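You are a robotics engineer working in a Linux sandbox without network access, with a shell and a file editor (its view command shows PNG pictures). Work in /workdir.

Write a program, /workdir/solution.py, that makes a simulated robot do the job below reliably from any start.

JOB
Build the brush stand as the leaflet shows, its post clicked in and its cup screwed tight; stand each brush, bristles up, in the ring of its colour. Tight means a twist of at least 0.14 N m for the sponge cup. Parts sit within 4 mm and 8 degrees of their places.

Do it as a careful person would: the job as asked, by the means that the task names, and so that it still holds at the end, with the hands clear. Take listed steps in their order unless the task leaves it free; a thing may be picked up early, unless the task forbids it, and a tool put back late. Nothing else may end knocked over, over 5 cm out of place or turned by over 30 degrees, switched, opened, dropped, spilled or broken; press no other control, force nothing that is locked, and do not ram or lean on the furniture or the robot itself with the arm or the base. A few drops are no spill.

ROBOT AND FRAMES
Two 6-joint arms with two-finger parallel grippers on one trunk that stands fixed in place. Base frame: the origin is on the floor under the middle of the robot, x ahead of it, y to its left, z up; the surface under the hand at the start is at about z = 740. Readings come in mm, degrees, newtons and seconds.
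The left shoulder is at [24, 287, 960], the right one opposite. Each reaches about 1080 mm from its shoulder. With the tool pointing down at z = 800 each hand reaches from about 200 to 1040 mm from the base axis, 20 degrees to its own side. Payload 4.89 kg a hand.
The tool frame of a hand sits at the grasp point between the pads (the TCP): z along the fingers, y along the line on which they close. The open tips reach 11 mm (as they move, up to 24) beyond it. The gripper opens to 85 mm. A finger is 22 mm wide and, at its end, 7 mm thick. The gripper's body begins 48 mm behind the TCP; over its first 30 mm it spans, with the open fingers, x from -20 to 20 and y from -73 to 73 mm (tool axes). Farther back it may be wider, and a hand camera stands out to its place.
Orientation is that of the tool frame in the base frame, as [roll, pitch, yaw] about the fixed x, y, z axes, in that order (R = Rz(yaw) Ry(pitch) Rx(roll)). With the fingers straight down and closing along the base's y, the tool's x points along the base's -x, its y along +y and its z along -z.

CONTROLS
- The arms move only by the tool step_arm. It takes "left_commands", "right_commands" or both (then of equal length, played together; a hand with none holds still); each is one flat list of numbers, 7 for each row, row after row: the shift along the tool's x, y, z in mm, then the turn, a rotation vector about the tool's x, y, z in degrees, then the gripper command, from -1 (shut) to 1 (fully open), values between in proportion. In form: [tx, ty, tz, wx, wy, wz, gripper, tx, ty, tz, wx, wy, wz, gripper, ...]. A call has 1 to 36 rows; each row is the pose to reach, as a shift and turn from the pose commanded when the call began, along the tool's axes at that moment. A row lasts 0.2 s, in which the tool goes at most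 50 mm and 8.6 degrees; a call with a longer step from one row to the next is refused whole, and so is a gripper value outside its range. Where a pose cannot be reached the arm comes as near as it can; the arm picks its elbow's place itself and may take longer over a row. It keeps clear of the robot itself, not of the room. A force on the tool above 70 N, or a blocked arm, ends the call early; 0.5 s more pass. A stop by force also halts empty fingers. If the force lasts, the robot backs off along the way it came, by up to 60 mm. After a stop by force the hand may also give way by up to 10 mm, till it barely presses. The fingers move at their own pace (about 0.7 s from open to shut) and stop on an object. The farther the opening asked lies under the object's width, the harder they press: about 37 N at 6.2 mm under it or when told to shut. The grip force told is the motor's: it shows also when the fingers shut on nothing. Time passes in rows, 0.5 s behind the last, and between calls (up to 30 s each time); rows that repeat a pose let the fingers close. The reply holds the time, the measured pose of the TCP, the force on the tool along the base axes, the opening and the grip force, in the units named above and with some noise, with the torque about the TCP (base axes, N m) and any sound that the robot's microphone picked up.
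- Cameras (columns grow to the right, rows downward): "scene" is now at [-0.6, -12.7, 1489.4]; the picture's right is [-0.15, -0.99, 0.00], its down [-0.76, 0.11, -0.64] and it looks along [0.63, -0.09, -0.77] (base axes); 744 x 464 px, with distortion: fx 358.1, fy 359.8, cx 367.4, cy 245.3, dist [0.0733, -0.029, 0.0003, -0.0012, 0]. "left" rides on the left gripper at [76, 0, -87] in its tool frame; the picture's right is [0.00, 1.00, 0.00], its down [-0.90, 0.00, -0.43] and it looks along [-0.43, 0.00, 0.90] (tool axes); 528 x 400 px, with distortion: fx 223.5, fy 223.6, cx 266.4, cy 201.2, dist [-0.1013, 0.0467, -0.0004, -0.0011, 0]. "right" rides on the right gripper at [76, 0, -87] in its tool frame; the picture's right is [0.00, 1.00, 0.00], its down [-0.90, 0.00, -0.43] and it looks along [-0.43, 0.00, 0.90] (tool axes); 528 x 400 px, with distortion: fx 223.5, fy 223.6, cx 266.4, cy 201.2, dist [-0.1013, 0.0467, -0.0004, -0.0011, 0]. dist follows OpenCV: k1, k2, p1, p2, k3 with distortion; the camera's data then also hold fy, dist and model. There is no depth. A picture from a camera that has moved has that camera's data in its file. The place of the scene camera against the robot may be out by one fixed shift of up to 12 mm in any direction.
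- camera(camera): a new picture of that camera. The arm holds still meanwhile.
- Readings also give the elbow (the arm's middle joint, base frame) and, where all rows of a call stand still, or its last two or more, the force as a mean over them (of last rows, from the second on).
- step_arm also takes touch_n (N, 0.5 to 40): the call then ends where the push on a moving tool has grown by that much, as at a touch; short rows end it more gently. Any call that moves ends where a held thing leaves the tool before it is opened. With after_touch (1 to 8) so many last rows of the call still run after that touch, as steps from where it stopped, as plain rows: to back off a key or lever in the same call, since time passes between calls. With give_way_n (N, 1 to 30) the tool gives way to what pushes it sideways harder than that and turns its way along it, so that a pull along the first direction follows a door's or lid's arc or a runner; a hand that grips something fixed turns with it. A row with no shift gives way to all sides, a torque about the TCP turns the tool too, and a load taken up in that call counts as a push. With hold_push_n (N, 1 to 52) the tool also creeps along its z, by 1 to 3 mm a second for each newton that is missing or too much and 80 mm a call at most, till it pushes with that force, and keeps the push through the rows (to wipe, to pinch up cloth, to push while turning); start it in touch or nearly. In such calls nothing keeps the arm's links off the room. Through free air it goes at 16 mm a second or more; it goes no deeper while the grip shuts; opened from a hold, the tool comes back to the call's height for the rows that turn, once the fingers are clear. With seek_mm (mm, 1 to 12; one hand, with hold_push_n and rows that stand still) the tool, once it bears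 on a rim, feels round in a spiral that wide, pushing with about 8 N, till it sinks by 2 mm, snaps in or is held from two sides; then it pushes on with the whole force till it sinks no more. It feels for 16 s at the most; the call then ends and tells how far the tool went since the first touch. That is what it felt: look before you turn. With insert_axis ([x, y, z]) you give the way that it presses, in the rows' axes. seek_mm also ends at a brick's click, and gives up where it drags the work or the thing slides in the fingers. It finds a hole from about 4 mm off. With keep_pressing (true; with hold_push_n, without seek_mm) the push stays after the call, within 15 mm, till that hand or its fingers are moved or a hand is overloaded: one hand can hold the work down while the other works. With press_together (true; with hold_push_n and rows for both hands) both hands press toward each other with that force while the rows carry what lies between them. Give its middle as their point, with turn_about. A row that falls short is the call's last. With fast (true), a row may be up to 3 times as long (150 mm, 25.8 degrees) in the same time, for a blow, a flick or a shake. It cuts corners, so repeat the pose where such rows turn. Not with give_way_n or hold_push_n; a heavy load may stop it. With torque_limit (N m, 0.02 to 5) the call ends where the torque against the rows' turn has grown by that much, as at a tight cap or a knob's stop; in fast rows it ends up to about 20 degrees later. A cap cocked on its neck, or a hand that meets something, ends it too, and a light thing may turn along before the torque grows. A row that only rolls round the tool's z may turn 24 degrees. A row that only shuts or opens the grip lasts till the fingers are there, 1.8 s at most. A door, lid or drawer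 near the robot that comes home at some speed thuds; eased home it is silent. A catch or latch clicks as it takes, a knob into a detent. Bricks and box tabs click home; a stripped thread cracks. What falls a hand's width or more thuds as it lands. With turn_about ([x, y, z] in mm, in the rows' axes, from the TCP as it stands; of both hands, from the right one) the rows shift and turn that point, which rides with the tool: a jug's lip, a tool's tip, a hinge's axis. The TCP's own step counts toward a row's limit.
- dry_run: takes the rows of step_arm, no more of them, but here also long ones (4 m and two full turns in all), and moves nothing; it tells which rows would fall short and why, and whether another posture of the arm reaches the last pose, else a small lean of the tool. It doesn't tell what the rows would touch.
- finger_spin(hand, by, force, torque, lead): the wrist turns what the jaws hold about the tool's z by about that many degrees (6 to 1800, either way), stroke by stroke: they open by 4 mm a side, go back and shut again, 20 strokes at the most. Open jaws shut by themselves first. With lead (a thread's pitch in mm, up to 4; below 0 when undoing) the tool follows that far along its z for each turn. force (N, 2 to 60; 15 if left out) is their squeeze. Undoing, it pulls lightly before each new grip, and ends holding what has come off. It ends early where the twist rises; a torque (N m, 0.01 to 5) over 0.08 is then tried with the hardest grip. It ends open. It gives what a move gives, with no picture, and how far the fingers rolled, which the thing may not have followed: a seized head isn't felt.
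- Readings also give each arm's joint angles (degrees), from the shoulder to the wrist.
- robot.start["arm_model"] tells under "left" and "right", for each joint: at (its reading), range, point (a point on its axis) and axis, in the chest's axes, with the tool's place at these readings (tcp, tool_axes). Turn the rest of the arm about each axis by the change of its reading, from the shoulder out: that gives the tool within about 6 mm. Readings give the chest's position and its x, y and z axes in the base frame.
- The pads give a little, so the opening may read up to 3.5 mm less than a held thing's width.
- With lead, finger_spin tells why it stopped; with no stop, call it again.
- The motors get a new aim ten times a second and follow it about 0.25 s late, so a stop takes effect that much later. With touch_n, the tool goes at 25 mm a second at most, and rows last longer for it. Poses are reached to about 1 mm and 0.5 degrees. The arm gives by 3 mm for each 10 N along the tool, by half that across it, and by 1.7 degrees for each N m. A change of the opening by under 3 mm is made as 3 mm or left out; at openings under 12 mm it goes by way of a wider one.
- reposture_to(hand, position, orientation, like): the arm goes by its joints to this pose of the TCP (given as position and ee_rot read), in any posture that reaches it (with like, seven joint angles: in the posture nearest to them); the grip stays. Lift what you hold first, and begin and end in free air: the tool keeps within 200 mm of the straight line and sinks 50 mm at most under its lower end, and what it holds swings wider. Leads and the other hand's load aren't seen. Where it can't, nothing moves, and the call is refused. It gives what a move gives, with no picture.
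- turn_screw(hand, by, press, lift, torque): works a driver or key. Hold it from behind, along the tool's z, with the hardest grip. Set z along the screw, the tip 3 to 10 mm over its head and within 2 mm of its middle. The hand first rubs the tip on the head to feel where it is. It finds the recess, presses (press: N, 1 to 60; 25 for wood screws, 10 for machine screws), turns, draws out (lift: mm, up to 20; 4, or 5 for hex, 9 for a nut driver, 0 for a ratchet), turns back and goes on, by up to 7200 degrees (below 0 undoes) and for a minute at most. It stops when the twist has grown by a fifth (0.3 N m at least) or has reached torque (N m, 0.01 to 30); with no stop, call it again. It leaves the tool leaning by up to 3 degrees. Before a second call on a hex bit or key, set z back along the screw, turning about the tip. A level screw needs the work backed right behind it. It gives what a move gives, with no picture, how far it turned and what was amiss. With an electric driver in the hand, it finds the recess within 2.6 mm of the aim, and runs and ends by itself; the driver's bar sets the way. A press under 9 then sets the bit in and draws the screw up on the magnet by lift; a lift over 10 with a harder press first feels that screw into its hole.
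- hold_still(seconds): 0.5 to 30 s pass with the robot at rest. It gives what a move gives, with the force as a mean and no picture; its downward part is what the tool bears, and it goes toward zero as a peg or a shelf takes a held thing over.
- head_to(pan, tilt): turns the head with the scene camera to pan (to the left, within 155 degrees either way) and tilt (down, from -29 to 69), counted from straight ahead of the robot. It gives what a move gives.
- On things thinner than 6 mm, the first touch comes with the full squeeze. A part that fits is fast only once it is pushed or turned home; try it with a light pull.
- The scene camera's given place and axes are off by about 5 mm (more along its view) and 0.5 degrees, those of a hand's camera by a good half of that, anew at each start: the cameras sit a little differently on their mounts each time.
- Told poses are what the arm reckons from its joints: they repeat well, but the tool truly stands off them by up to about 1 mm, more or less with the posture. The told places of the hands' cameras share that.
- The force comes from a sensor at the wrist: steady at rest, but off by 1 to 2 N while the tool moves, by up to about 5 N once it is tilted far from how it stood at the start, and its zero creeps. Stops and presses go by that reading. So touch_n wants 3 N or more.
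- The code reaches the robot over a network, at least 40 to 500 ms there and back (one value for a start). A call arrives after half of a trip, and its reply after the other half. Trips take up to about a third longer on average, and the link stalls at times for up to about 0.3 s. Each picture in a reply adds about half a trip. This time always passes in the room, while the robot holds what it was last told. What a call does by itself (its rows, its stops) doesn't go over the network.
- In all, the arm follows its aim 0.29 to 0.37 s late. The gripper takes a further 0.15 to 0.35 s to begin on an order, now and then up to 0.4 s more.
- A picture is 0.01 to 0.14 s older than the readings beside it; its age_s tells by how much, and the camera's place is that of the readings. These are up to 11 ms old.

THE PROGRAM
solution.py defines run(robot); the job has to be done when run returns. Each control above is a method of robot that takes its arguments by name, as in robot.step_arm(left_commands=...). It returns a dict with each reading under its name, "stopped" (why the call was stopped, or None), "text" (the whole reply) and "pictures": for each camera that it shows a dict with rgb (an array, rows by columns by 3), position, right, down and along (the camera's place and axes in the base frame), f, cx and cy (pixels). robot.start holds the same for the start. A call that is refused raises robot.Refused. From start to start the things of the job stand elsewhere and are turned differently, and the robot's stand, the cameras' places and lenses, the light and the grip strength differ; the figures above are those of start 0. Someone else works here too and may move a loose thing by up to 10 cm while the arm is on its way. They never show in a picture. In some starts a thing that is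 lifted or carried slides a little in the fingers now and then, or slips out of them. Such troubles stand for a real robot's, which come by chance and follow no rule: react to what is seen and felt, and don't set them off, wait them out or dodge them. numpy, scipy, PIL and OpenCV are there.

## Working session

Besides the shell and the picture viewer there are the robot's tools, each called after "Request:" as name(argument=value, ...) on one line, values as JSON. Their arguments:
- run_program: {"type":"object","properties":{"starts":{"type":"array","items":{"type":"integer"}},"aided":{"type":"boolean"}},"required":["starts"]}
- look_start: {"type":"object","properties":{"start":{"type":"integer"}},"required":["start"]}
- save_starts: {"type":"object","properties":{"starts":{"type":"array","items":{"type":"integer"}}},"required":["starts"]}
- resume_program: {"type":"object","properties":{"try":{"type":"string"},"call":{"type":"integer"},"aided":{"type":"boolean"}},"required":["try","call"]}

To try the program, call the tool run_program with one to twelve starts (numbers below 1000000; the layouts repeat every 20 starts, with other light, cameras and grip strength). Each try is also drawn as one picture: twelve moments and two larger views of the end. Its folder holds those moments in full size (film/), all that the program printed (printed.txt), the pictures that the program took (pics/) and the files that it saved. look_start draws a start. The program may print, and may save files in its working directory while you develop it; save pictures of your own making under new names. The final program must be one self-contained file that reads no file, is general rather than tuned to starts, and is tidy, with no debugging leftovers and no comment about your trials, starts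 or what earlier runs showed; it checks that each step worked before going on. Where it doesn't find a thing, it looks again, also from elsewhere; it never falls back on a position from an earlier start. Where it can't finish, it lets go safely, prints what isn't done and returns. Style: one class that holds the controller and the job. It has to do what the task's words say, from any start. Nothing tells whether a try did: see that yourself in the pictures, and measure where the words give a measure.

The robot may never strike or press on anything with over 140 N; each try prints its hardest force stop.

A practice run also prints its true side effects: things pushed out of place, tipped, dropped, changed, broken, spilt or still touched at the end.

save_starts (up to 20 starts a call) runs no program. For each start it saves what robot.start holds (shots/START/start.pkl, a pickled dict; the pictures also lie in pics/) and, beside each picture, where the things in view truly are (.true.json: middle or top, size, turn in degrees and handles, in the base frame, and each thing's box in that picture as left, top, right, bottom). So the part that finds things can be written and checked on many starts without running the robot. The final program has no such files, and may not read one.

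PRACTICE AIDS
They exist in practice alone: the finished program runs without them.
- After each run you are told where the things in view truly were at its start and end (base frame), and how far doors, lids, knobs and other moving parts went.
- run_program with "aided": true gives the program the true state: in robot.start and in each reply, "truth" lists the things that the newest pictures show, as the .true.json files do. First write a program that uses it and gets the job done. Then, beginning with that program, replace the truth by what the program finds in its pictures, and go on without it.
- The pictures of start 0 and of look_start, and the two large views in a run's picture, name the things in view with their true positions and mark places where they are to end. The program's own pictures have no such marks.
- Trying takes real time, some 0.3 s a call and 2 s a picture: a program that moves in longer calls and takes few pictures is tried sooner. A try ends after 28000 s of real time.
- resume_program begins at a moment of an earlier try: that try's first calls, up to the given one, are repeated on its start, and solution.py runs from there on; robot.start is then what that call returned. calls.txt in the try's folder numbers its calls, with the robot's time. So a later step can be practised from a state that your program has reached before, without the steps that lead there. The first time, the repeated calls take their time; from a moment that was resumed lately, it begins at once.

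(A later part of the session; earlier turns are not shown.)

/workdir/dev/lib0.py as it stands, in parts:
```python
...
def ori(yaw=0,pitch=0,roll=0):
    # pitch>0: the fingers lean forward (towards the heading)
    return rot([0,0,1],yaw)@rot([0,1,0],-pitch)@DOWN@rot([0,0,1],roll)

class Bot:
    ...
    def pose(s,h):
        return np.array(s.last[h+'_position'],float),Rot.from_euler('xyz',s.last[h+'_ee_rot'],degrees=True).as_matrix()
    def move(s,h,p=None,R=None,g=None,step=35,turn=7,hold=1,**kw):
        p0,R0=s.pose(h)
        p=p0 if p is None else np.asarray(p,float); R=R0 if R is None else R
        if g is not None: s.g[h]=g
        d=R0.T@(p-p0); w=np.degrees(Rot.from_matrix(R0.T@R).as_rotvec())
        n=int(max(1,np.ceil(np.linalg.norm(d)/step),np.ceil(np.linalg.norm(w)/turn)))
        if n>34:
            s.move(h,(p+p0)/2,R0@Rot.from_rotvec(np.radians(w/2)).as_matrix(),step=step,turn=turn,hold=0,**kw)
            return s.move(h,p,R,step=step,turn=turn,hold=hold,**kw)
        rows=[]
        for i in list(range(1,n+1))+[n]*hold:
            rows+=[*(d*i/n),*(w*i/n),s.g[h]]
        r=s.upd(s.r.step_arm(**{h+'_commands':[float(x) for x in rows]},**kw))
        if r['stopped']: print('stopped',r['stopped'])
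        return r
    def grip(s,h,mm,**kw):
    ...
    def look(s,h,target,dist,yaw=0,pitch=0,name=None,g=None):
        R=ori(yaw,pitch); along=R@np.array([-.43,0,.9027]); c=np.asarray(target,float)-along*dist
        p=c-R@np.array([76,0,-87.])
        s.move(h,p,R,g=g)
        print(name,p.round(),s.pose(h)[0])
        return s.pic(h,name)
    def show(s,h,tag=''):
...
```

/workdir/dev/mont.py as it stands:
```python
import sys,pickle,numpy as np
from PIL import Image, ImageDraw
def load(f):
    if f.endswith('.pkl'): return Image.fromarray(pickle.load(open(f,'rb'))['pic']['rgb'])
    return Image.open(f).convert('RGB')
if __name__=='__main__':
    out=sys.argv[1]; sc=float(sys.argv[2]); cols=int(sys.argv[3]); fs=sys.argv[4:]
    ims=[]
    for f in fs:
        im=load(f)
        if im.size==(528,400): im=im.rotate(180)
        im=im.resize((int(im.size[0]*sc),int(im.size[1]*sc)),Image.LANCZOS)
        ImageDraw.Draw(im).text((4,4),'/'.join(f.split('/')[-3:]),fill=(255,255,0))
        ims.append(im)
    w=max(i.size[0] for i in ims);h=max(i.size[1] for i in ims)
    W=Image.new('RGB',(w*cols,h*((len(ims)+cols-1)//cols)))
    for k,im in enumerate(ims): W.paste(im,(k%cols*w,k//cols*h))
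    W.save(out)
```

View /workdir/pics/a.png

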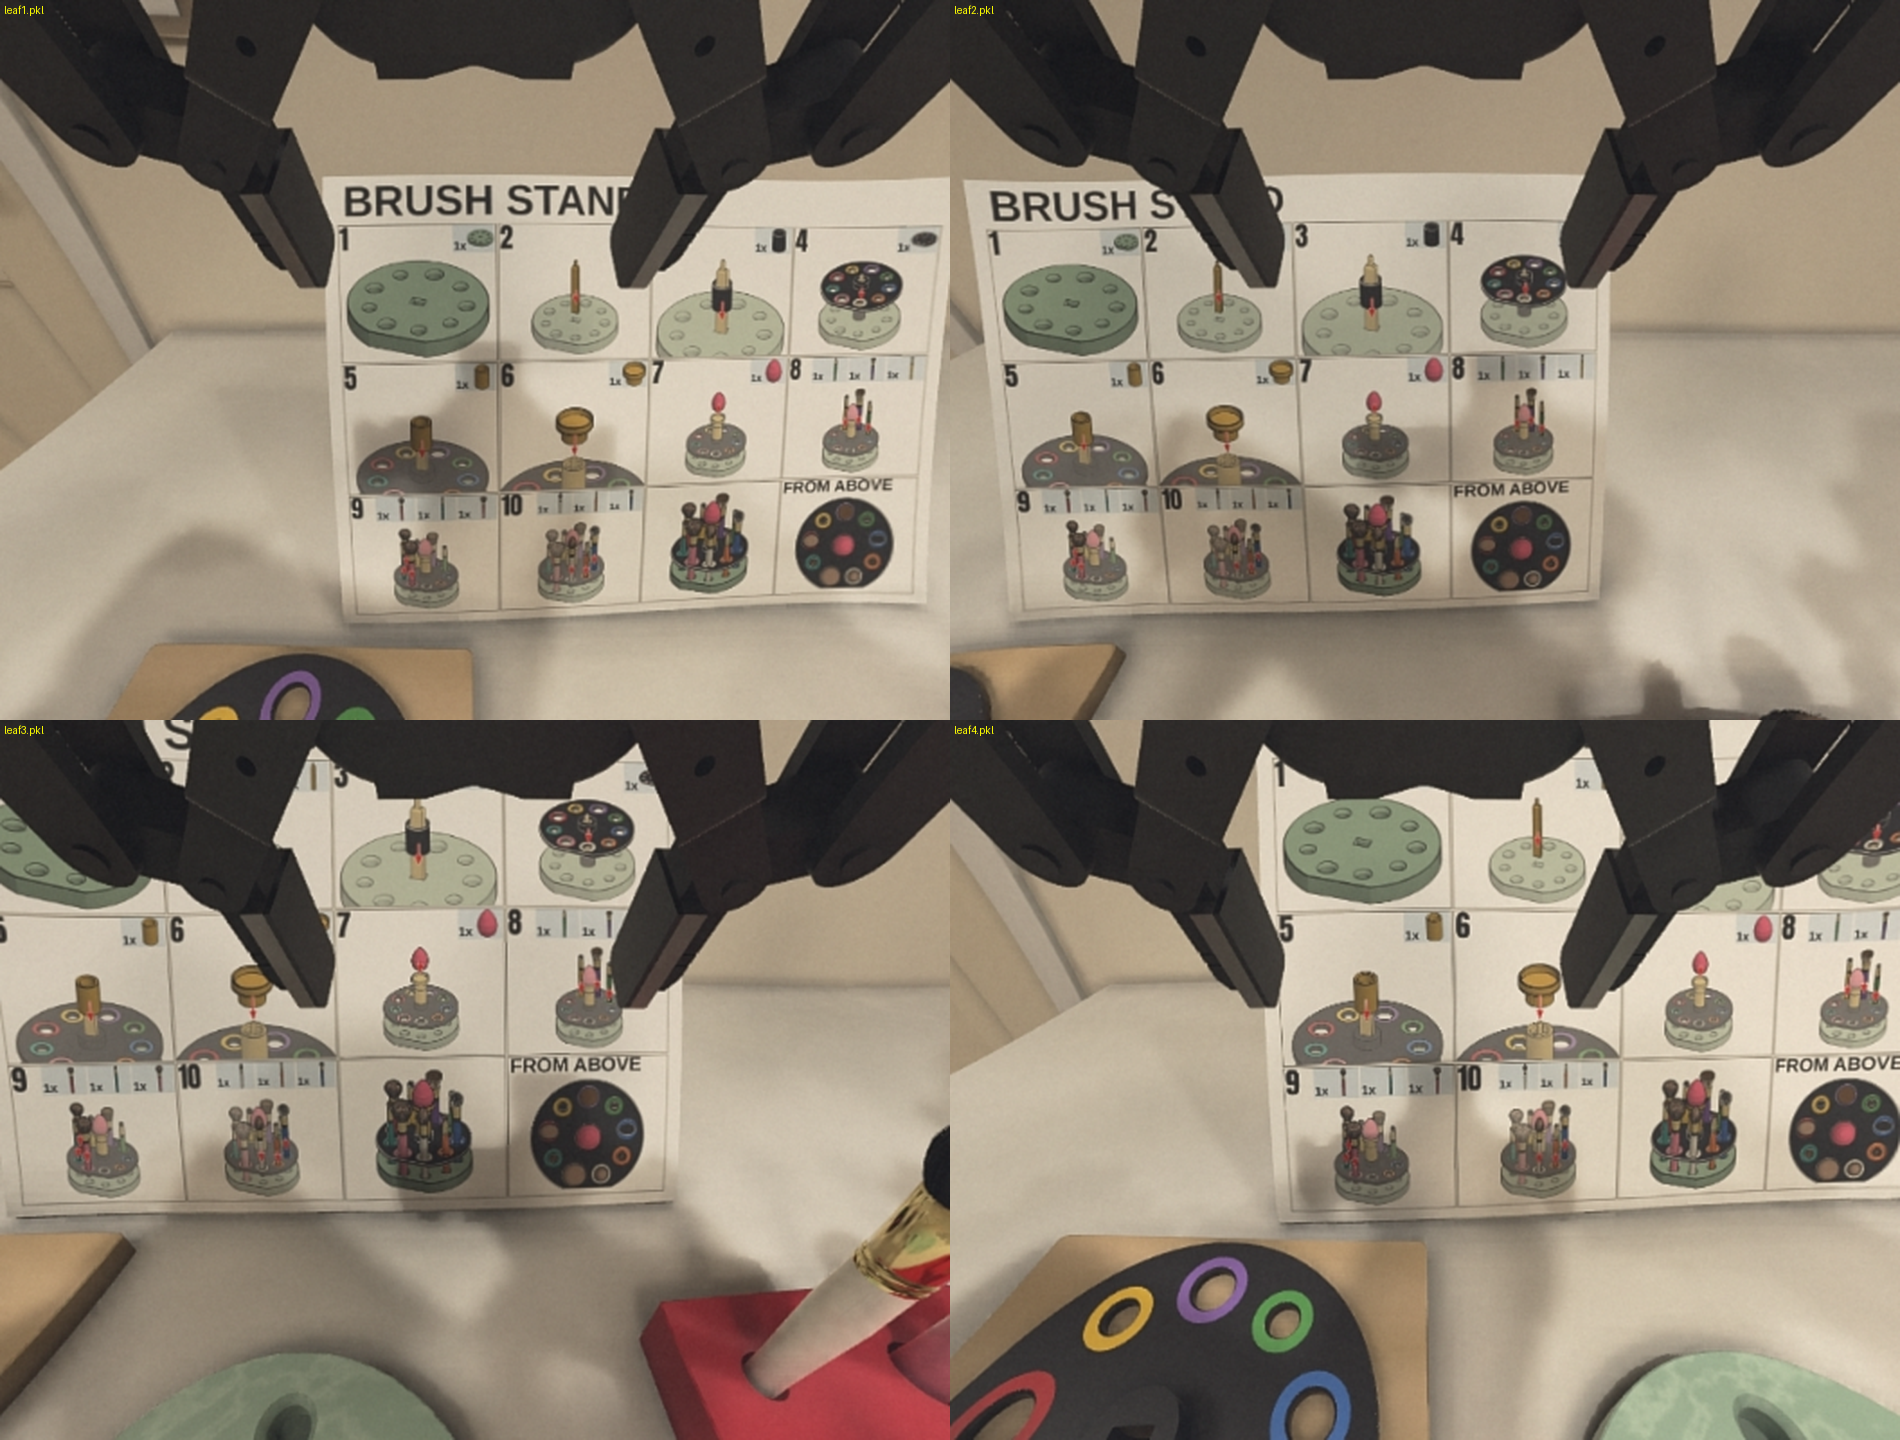

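View /workdir/pics/b.png

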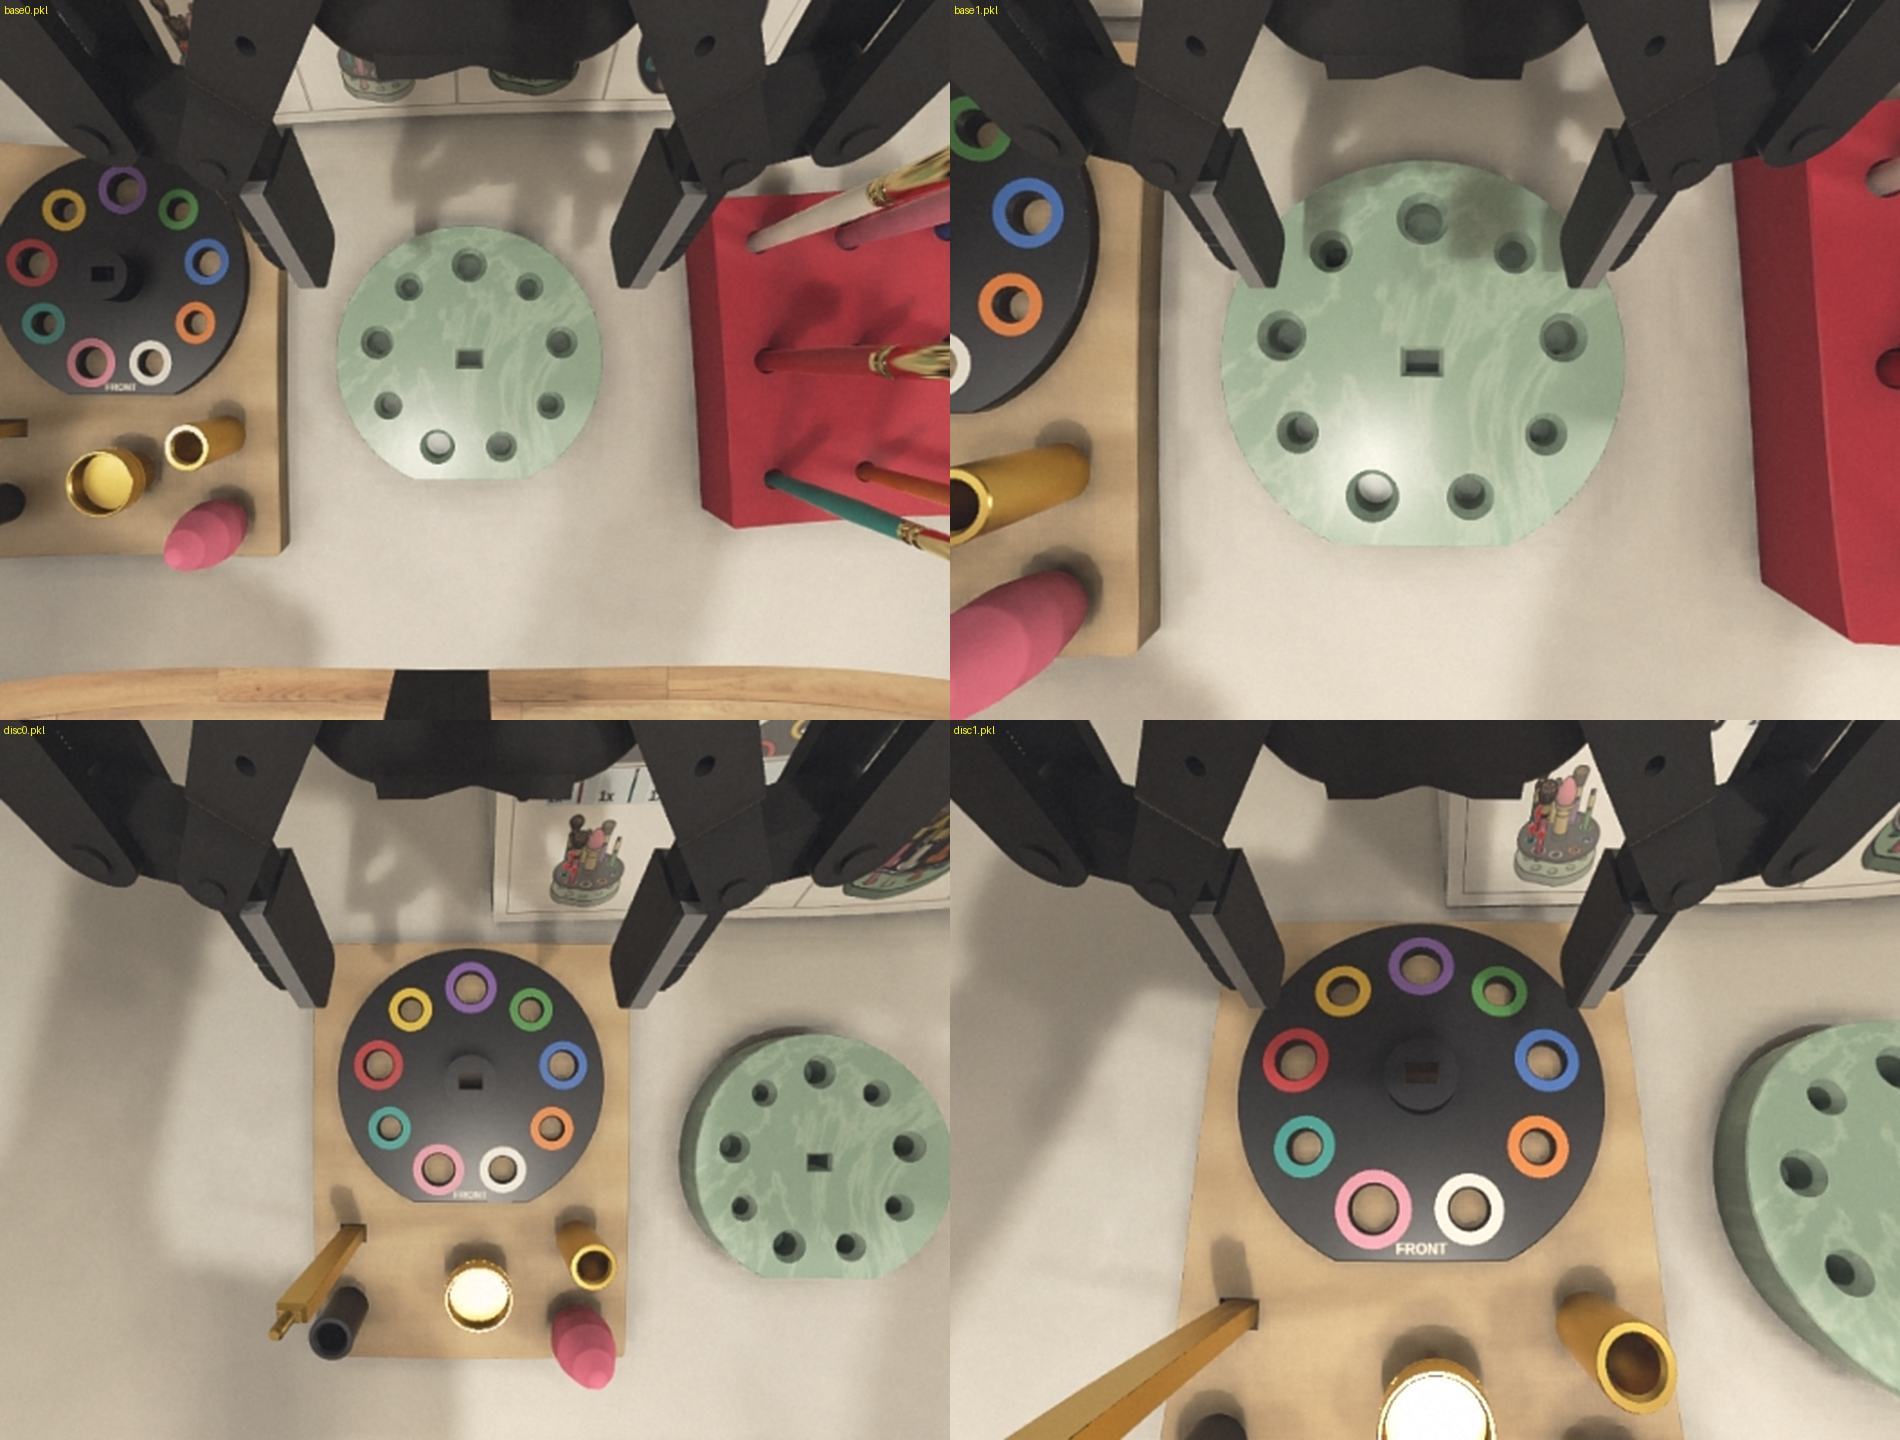

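View /workdir/pics/c.png

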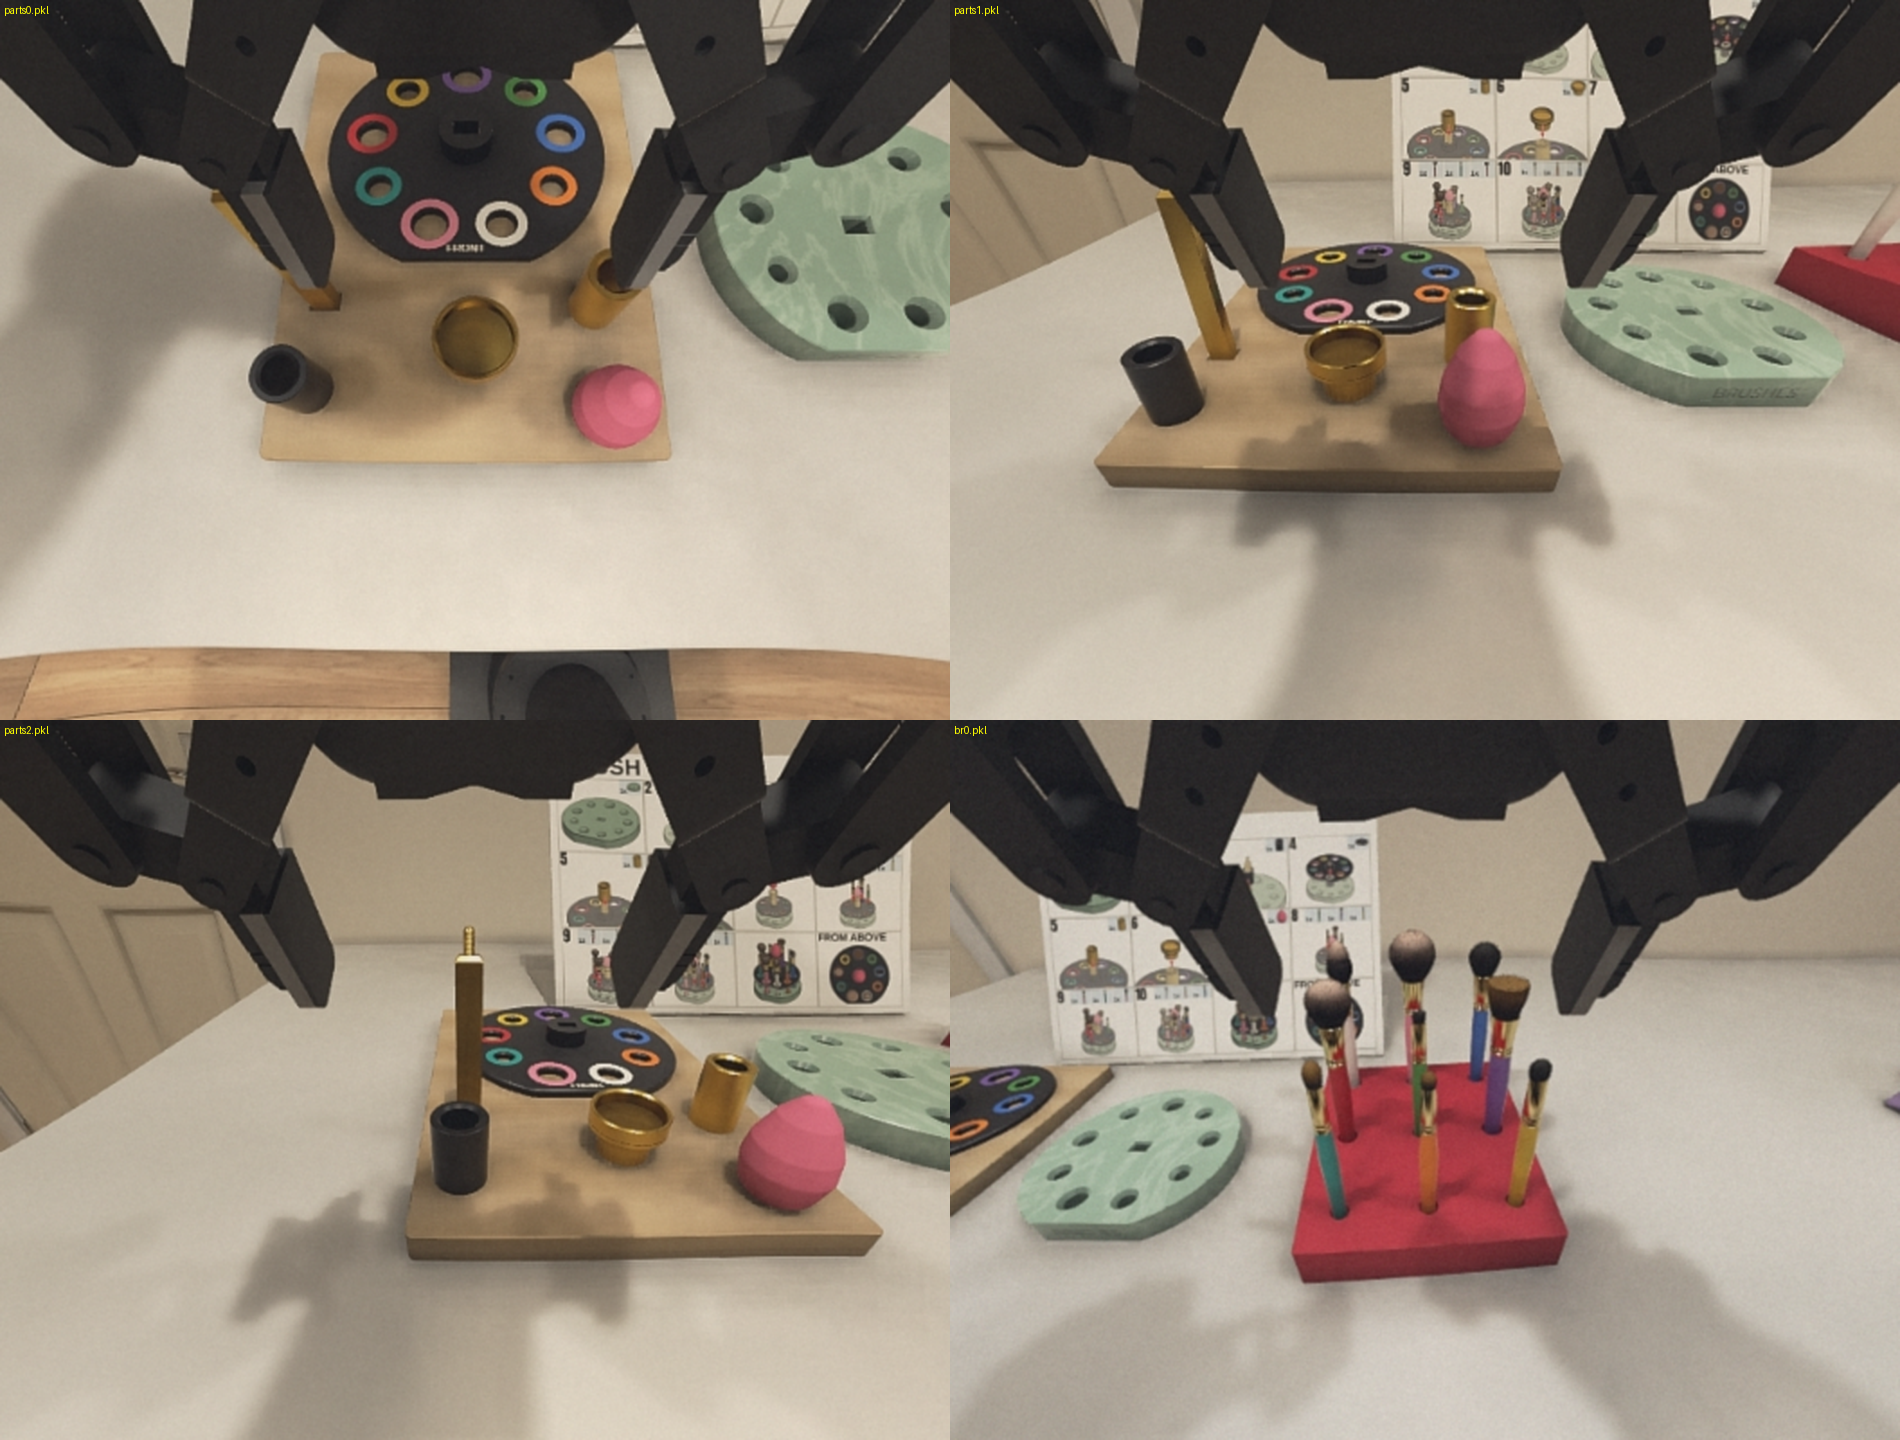

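```bash
cd /workdir
cat > dev/cam.py <<'EOF'
import numpy as np, cv2, pickle
from scipy.spatial.transform import Rotation as Rot
class Cam:
    def __init__(s,P,corr=None):
        s.rgb=P['rgb']; s.p=np.array(P['position'],float); s.R=np.array([P['right'],P['down'],P['along']],float).T
        u,_,v=np.linalg.svd(s.R); s.R=u@v
        s.K=np.array([[P['f'],0,P['cx']],[0,P['fy'],P['cy']],[0,0,1]]); s.d=np.array(P['dist'],float)
        s.p0,s.R0=s.p,s.R
        if corr is not None: s.set(corr)
    def set(s,c):
        s.p=s.p0+s.R0@c[:3]; s.R=s.R0@Rot.from_rotvec(np.radians(c[3:])).as_matrix(); return s
    def proj(s,X):
        X=np.asarray(X,float); q=(X-s.p)@s.R; x=q[...,0]/q[...,2]; y=q[...,1]/q[...,2]
        k1,k2,p1,p2,k3=s.d; r=x*x+y*y; f=1+k1*r+k2*r*r
        return np.stack([(x*f+2*p1*x*y+p2*(r+2*x*x))*s.K[0,0]+s.K[0,2],(y*f+p1*(r+2*y*y)+2*p2*x*y)*s.K[1,1]+s.K[1,2]],-1)
    def ray(s,uv):
        uv=np.asarray(uv,float); n=cv2.undistortPointsIter(uv.reshape(-1,1,2),s.K,s.d,None,None,(3,20,1e-6)).reshape(uv.shape)
        d=np.concatenate([n,np.ones(n.shape[:-1]+(1,))],-1)@s.R.T
        return d/np.linalg.norm(d,axis=-1,keepdims=True)
    def onz(s,uv,z):
        d=s.ray(uv); return s.p+d*((z-s.p[2])/d[...,2])[...,None]
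    def plane(s,o,a,b,ra,rb,res):
        A,B=np.meshgrid(np.arange(*ra,res),np.arange(*rb,res))
        X=np.asarray(o,float)+A[...,None]*np.asarray(a,float)+B[...,None]*np.asarray(b,float)
        uv=s.proj(X).astype(np.float32)
        return cv2.remap(s.rgb,uv[...,0],uv[...,1],cv2.INTER_CUBIC)
def L(f,corr=None): return Cam(pickle.load(open(f,'rb'))['pic'],corr)
def edge(cam,X,N,reach=4,img=None):
    """X contour points, N outward 3d normals -> image edge points, normals, strength"""
    img=cam.rgb.astype(np.float32) if img is None else img
    u=cam.proj(X); T=np.cross(N,[0,0,1.]); t=cam.proj(X+T*.1)-u; t/=np.linalg.norm(t,axis=1,keepdims=True)
    n=np.stack([t[:,1],-t[:,0]],1); n*=np.sign(((cam.proj(X+N*.1)-u)*n).sum(1))[:,None]
    k=np.arange(-reach,reach+.01,.25); S=(u[:,None]+k[None,:,None]*n[:,None]).astype(np.float32)
    v=cv2.remap(img,S[...,0],S[...,1],cv2.INTER_LINEAR); v=v.reshape(len(X),len(k),-1)
    g=np.linalg.norm(v[:,4:]-v[:,:-4],axis=2); kk=k[2:-2]
    j=g.argmax(1); w=np.clip(g-.7*g.max(1,keepdims=True),0,None)*(abs(kk[None]-kk[j][:,None])<1.3)
    o=(w*kk).sum(1)/(w.sum(1)+1e-9)
    ok=(u[:,0]>5)&(u[:,0]<522)&(u[:,1]>5)&(u[:,1]<395)
    return u+o[:,None]*n,n,g.max(1)*ok
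EOF
cat > dev/m1.py <<'EOF'
import sys; sys.path.insert(0,'dev')
from cam import *
from scipy.optimize import least_squares
D='runs/003_start0/'
ims=[]
for n,c,z in [('disc0',(626,183),762),('disc1',(626,183),762),('parts0',(626,183),762),('base0',(575,-50),760),('base1',(575,-50),760),('disc0',(575,-50),760)]:
    im=L(D+n+'.pkl').plane([*c,z],[0,-1,0],[-1,0,0],(-100,100),(-100,100),1/3)
    for k in range(0,600,60):
        im[k,::4]=(255,0,0); im[::4,k]=(255,0,0)
    ims.append(im)
cv2.imwrite('pics/a.png',np.vstack([np.hstack(ims[:3]),np.hstack(ims[3:])])[...,::-1])
EOF
python3 dev/m1.py
```

```text
(no output)
```

View /workdir/pics/a.png

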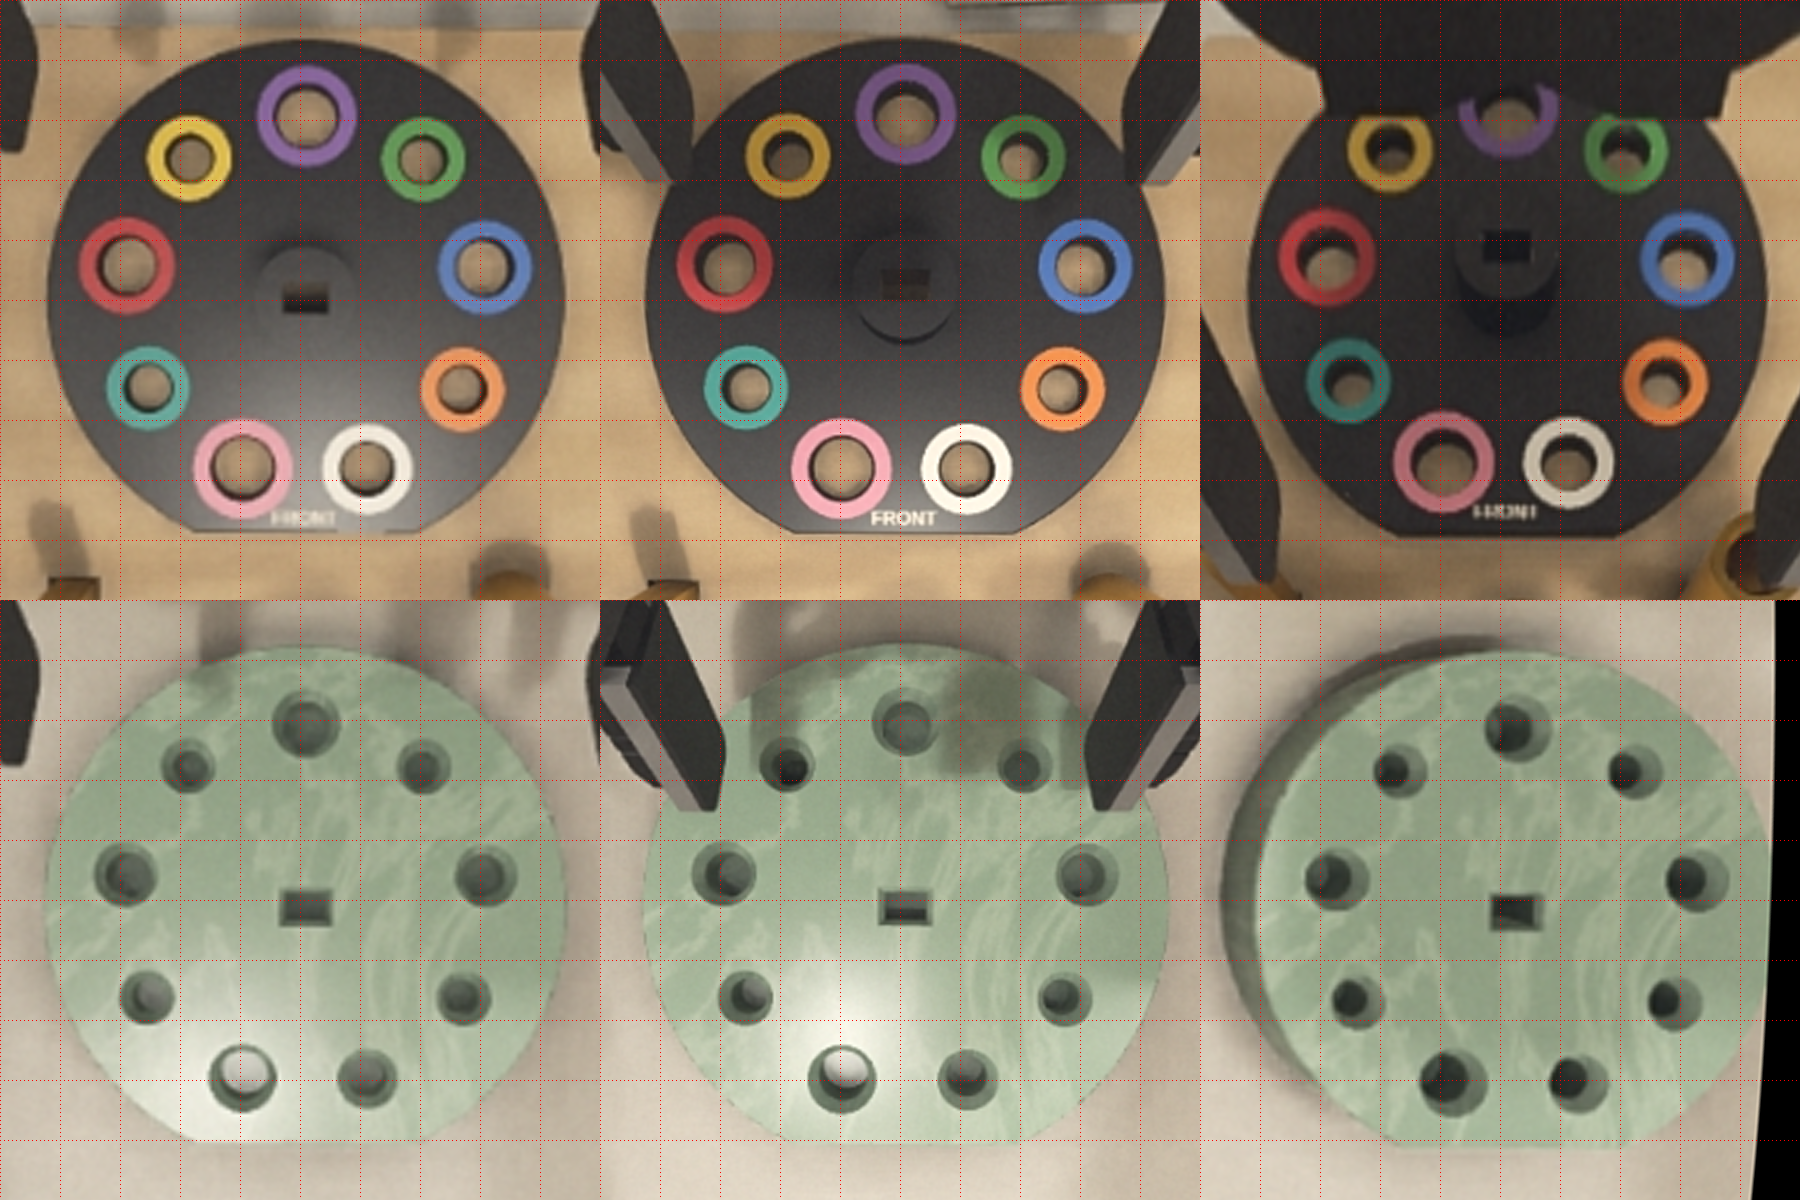

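```bash
cd /workdir && python3 - <<'EOF'
s=open('dev/lib0.py').read()
s=s.replace("        s.n=0\n","        s.n=0; s.cmd={h:s.pose(h) for h in('left','right')}; s.log=open('log.txt','w')\n")
s=s.replace("        p0,R0=s.pose(h)\n        p=p0","        p0,R0=s.cmd[h]\n        p=p0")
s=s.replace("        if r['stopped']: print('stopped',r['stopped'])\n","""        s.cmd[h]=(p,R); pm,Rm=s.pose(h)
        s.say('move',h,p.round(1),'err',(pm-p).round(1),np.degrees(Rot.from_matrix(Rm@R.T).as_rotvec()).round(2),'F',r[h+'_contact_force'],'M',r[h+'_moment'],r[h+'_opening'],r[h+'_grasp_force'],r['stopped'],s.extra(r))
        if r['stopped'] or np.linalg.norm(pm-p)>5: s.cmd[h]=(pm,Rm)
""")
s=s.replace("        print(name,p.round(),s.pose(h)[0])\n","")
s=s.replace("        s.n+=1\n","        s.n+=1\n        if c in s.cmd: s.say('pic',name,(s.pose(c)[0]-s.cmd[c][0]).round(1))\n")
s+='''
    def say(s,*a):
        print(s.last['t'],*a,file=s.log,flush=True)
    def extra(s,r):
        return [l for l in r['text'].split('\\n') if not l.startswith(('t:','left_','right_','chest','head','left joints','right joints'))]
    def truth(s,name):
        for t in s.last['truth']:
            if t['name']==name: return t
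'''
open('dev/lib0.py','w').write(s)
EOF
cat > dev/e2.py <<'EOF'
def run(robot):
    b=Bot(robot)
    b.move('left',[600,183,1000],ori())
    for i,(y,p,d) in enumerate([(0,-25,260),(80,-25,260),(80,0,260),(-80,0,260),(-80,-25,300),(0,10,260)]):
        b.look('left',[626,183,762],d,yaw=y,pitch=p,name=f'cd{i}')
    b.move('left',[600,100,1000],ori())
    for i,(y,p,d) in enumerate([(0,-25,240),(-80,-25,240),(-80,10,240),(0,20,220)]):
        b.look('left',[575,-50,762],d,yaw=y,pitch=p,name=f'cb{i}')
    b.move('left',[450,100,950],ori())
    b.look('left',[463,113,775],190,yaw=30,pitch=35,name='egg')
    b.look('left',[495,178,775],190,yaw=0,pitch=35,name='cup')
    b.move('left',[400,300,950],ori())
    b.look('left',[525,261,815],200,yaw=-80,pitch=45,name='post0')
    b.look('left',[525,261,825],200,yaw=-30,pitch=45,name='post1')
    b.move('left',[450,300,1000],ori())
    b.move('right',[560,-200,1050],ori())
    for i,(y,p,d) in enumerate([(0,-25,320),(80,-25,320),(60,10,320),(0,20,300)]):
        b.look('right',[575,-50,762],d,yaw=y,pitch=p,name=f'rb{i}')
    b.move('right',[400,-300,1050],ori())
    b.look('right',[574,-297,830],270,yaw=20,pitch=35,name='br0')
    b.look('right',[574,-297,830],270,yaw=65,pitch=40,name='br1')
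    b.look('right',[600,-297,830],270,yaw=110,pitch=40,name='br2')
    b.move('right',[600,-400,1100],ori(90))
    b.move('right',[500,-120,1050],ori())
EOF
cat dev/lib0.py dev/e2.py > solution.py
```

```text
(no output)
```

Request:
run_program(starts=[0], aided=true)

```text
start 0: the program ran to its end; ended at 90 s after 51 calls; force stops 0; side effects: none; picture: runs/004_start0/film.png
truly, at the start (base frame, mm): black sleeve middle [475.0, 265.0, 774.0], turned -143.0 degrees; guide disc middle [630.0, 183.0, 766.0], turned -90.0 degrees; gold sleeve middle [521.0, 113.0, 776.0], turned -90.0 degrees; blending egg middle [463.0, 113.0, 783.0], turned -90.0 degrees; pink powder brush middle [650.0, -292.0, 832.0], turned -86.0 degrees; teal crease brush middle [496.0, -242.0, 820.0], turned -86.0 degrees; red blush brush middle [571.0, -237.0, 828.0], turned -86.0 degrees; yellow shadow brush middle [504.0, -362.0, 818.0], turned -86.0 degrees; purple buffing brush middle [579.0, -357.0, 826.0], turned -86.0 degrees; green brow brush middle [575.0, -297.0, 816.0], turned -86.0 degrees; blue contour brush middle [654.0, -352.0, 828.0], turned -86.0 degrees; orange smudge brush middle [500.0, -302.0, 816.0], turned -86.0 degrees; white highlight brush middle [645.0, -232.0, 830.0], turned -86.0 degrees; gold post middle [525.0, 261.0, 805.0], turned -90.0 degrees; sponge cup middle [495.0, 178.0, 769.0], turned -90.0 degrees; brush block middle [574.0, -297.0, 758.0], turned -86.0 degrees
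truly, at the end (base frame, mm): black sleeve middle [475.0, 265.0, 774.0], turned -143.0 degrees; guide disc middle [630.0, 183.0, 766.0], turned -90.0 degrees; gold sleeve middle [521.0, 113.0, 776.0], turned -90.0 degrees; blending egg middle [463.0, 113.0, 783.0], turned -90.0 degrees; pink powder brush middle [650.0, -292.0, 832.0], turned -86.0 degrees; teal crease brush middle [496.0, -242.0, 820.0], turned -86.0 degrees; red blush brush middle [571.0, -237.0, 828.0], turned -86.0 degrees; yellow shadow brush middle [504.0, -362.0, 818.0], turned -86.0 degrees; purple buffing brush middle [579.0, -357.0, 826.0], turned -86.0 degrees; green brow brush middle [575.0, -297.0, 816.0], turned -86.0 degrees; blue contour brush middle [654.0, -352.0, 828.0], turned -86.0 degrees; orange smudge brush middle [500.0, -302.0, 816.0], turned -86.0 degrees; white highlight brush middle [645.0, -232.0, 830.0], turned -86.0 degrees; gold post middle [525.0, 261.0, 805.0], turned -90.0 degrees; sponge cup middle [495.0, 178.0, 769.0], turned -90.0 degrees; parts board middle [578.0, 183.0, 748.0], turned -90.0 degrees
```

```bash
cd /workdir/runs/004_start0; cut -c1-130 log.txt | head -52;  python3 ../../dev/mont.py ../../pics/a.png 1.2 3 egg.pkl cup.pkl post0.pkl post1.pkl br0.pkl br1.pkl br2.pkl cd2.pkl rb2.pkl
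```

```text
1.6 move left [ 600.  183. 1000.] err [ 0.1  0.  -0.1] [0.  0.  0.1] F [-0.7, -0.1, 0.0] M [0.0, -0.1, 0.01] 85.1 0.0 None []
3.5 move left [656. 183. 911.] err [ 0.  -0.1 -0.1] [-0.18  0.2  -0.02] F [0.2, -0.7, -0.6] M [0.1, 0.05, -0.02] 85.1 0.1 None []
3.5 pic cd0 [ 0.  -0.1 -0.1]
7.6 move left [631.2 212.5 911. ] err [-0.  -0.  -0.1] [ 0.02  0.09 -0.24] F [0.9, 0.0, 0.6] M [0.02, 0.12, -0.02] 85.1 0.2 None [
7.6 pic cd1 [-0.  -0.  -0.1]
9.8 move left [619.8 147.7 909.7] err [ 0.3 -0.1  0.3] [ 0.08 -0.12 -0.  ] F [-0.4, 0.6, -0.2] M [-0.08, -0.04, -0.01] 85.1 0.2 No
9.8 pic cd2 [ 0.3 -0.1  0.3]
15.9 move left [619.8 218.3 909.7] err [ 0.4 -0.7 -0.2] [ 0.03 -0.2   0.1 ] F [0.2, -0.3, 0.1] M [0.03, 0.02, 0.0] 85.1 0.0 None [
15.9 pic cd3 [ 0.4 -0.7 -0.2]
18.2 move left [631.1 153.8 951. ] err [ 0.6 -0.2  0.3] [ 0.13 -0.16 -0.18] F [-1.1, -0.2, -1.6] M [0.11, -0.17, -0.08] 85.1 0.1 N
18.2 pic cd4 [ 0.6 -0.2  0.3]
22.4 move left [565.1 183.  901.2] err [-0.4 -0.6  0.4] [-0.1   0.1  -0.02] F [-0.1, 0.1, 0.4] M [-0.01, 0.0, 0.0] 85.1 0.0 None [
22.4 pic cd5 [-0.4 -0.6  0.4]
24.7 move left [ 600.  100. 1000.] err [-0.3 -0.3  0.2] [-0.2 -0.   0. ] F [-0.3, 0.3, -0.7] M [-0.08, -0.04, -0.01] 85.1 0.1 None
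27.0 move left [605.1 -50.  891. ] err [-0.1 -0.4  0.1] [ 0.09 -0.   -0.14] F [0.4, -0.3, -0.6] M [0.02, 0.07, 0.0] 85.1 0.0 None 
27.0 pic cb0 [-0.1 -0.4  0.1]
31.0 move left [580.2 -79.7 891. ] err [-0.3 -0.7  0.3] [ 0.  -0.  -0.3] F [-0.6, -0.3, -0.9] M [0.07, -0.09, -0.06] 85.1 0.1 None
31.0 pic cb1 [-0.3 -0.7  0.3]
33.5 move left [566.4  -1.4 885. ] err [ 0.3 -0.6  0.3] [ 0.02 -0.1   0.02] F [0.4, 0.1, 0.0] M [-0.03, 0.06, -0.01] 85.1 0.0 None
33.5 pic cb2 [ 0.3 -0.6  0.3]
37.4 move left [519.4 -50.  860.5] err [-0.2  0.2 -0.2] [ 0.   0.1 -0.1] F [-0.5, 0.6, 0.4] M [-0.1, -0.04, -0.02] 85.1 0.1 None [
37.4 pic cb3 [-0.2  0.2 -0.2]
40.1 move left [450. 100. 950.] err [-0.3 -0.1  0.1] [-0.1 -0.1 -0. ] F [-0.3, -0.2, 0.2] M [0.0, -0.06, 0.0] 85.1 0.1 None []
42.7 move left [417.   86.4 841. ] err [ 0.5 -0.4  0.2] [-0.07 -0.04 -0.06] F [-1.0, 0.3, 0.3] M [-0.08, -0.1, -0.07] 85.1 0.1 Non
42.7 pic egg [ 0.5 -0.4  0.2]
45.1 move left [441.9 178.  841. ] err [ 0.4 -0.3 -0.3] [-0.16 -0.    0.19] F [-0.8, 0.5, 0.8] M [-0.12, -0.02, -0.04] 85.1 0.1 No
45.1 pic cup [ 0.4 -0.3 -0.3]
47.7 move left [400. 300. 950.] err [0.  0.6 0.2] [-0.2 -0.3 -0.2] F [0.1, -0.6, 0.0] M [0.07, 0.0, 0.01] 85.1 0.0 None []
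51.4 move left [512.3 333.1 874.1] err [ 0.7 -0.1 -0.2] [ 0.12 -0.12 -0.06] F [0.8, 0.9, 1.5] M [-0.01, 0.13, -0.05] 85.1 0.1 None
51.4 pic post0 [ 0.7 -0.1 -0.2]
54.3 move left [461.6 297.6 884.1] err [ 6.1  3.8 -1. ] [ 0.11  0.05 -5.73] F [0.3, 1.1, 1.5] M [-0.08, 0.18, -0.09] 85.1 0.1 None
54.3 pic post1 [0. 0. 0.]
57.6 move left [ 450.  300. 1000.] err [-0.4  0.4 -0.2] [-0.2 -0.2 -0.2] F [-0.5, -0.5, -0.5] M [0.04, -0.07, -0.01] 85.1 0.0 None
59.7 move right [ 560. -200. 1050.] err [-0.2  0.1  0.1] [-0.2 -0.1  0.1] F [-0.2, -0.2, -0.1] M [0.01, -0.01, -0.01] 85.1 0.1 Non
62.0 move right [604.5 -50.  971. ] err [-0.4  0.1  0. ] [0.09 0.   0.06] F [-1.7, -0.4, -0.7] M [0.09, -0.13, -0.04] 85.1 0.1 Non
62.0 pic rb0 [-0.4  0.1  0. ]
65.9 move right [580.1 -21.  971. ] err [-0.  -0.2  0.2] [-0.17  0.21 -0.08] F [-0.6, -0.9, -0.6] M [0.07, -0.1, 0.07] 85.1 0.1 No
65.9 pic rb1 [-0.  -0.2  0.2]
68.6 move right [ 527.1 -132.9  950.1] err [-0.7  0.4  0.5] [-0.14 -0.04  0.18] F [0.4, 0.3, 0.1] M [-0.05, 0.08, -0.02] 85.1 0.1 
68.6 pic rb2 [-0.7  0.4  0.5]
72.0 move right [462.3 -50.  916.6] err [-0.5  0.1  0.1] [-0.19  0.1  -0.17] F [1.3, -0.9, 0.2] M [0.11, 0.18, 0.04] 85.1 0.0 None
72.0 pic rb3 [-0.5  0.1  0.1]
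75.3 move right [ 400. -300. 1050.] err [-0.7  0.2  0.3] [0.3 0.1 0.1] F [-0.6, 0.3, -0.3] M [-0.06, -0.07, -0.01] 85.1 0.0 None [
77.5 move right [ 458.7 -339.   935.4] err [-0.1 -0.   0. ] [ 0.15 -0.16 -0.04] F [2.1, 0.0, 0.9] M [-0.05, 0.31, 0.02] 85.1 0.1 N
77.5 pic br0 [-0.1 -0.   0. ]
80.5 move right [ 518.4 -416.1  924.3] err [-0.9 -0.5 -0.1] [ 0.03  0.07 -0.04] F [1.1, 0.8, 1.0] M [-0.19, 0.21, -0.03] 85.1 0.0 
80.5 pic br1 [-0.9 -0.5 -0.1]
83.5 move right [ 645.  -420.5  924.3] err [-0.6  0.6 -0.3] [ 0.  -0.   0.1] F [-1.3, 1.0, 0.7] M [-0.13, -0.07, -0.21] 85.1 0.0 N
83.5 pic br2 [-0.6  0.6 -0.3]
86.4 move right [ 600. -400. 1100.] err [-0.3 -0.2  0.5] [ 0.2 -0.2 -0.2] F [0.0, -0.1, -0.3] M [0.02, 0.01, 0.0] 85.1 0.1 None []
90.2 move right [ 500. -120. 1050.] err [ 0.3 -0.5 -0.1] [-0.  -0.2 -0.3] F [0.0, -0.6, -0.2] M [0.07, -0.01, 0.01] 85.1 0.1 None 
```

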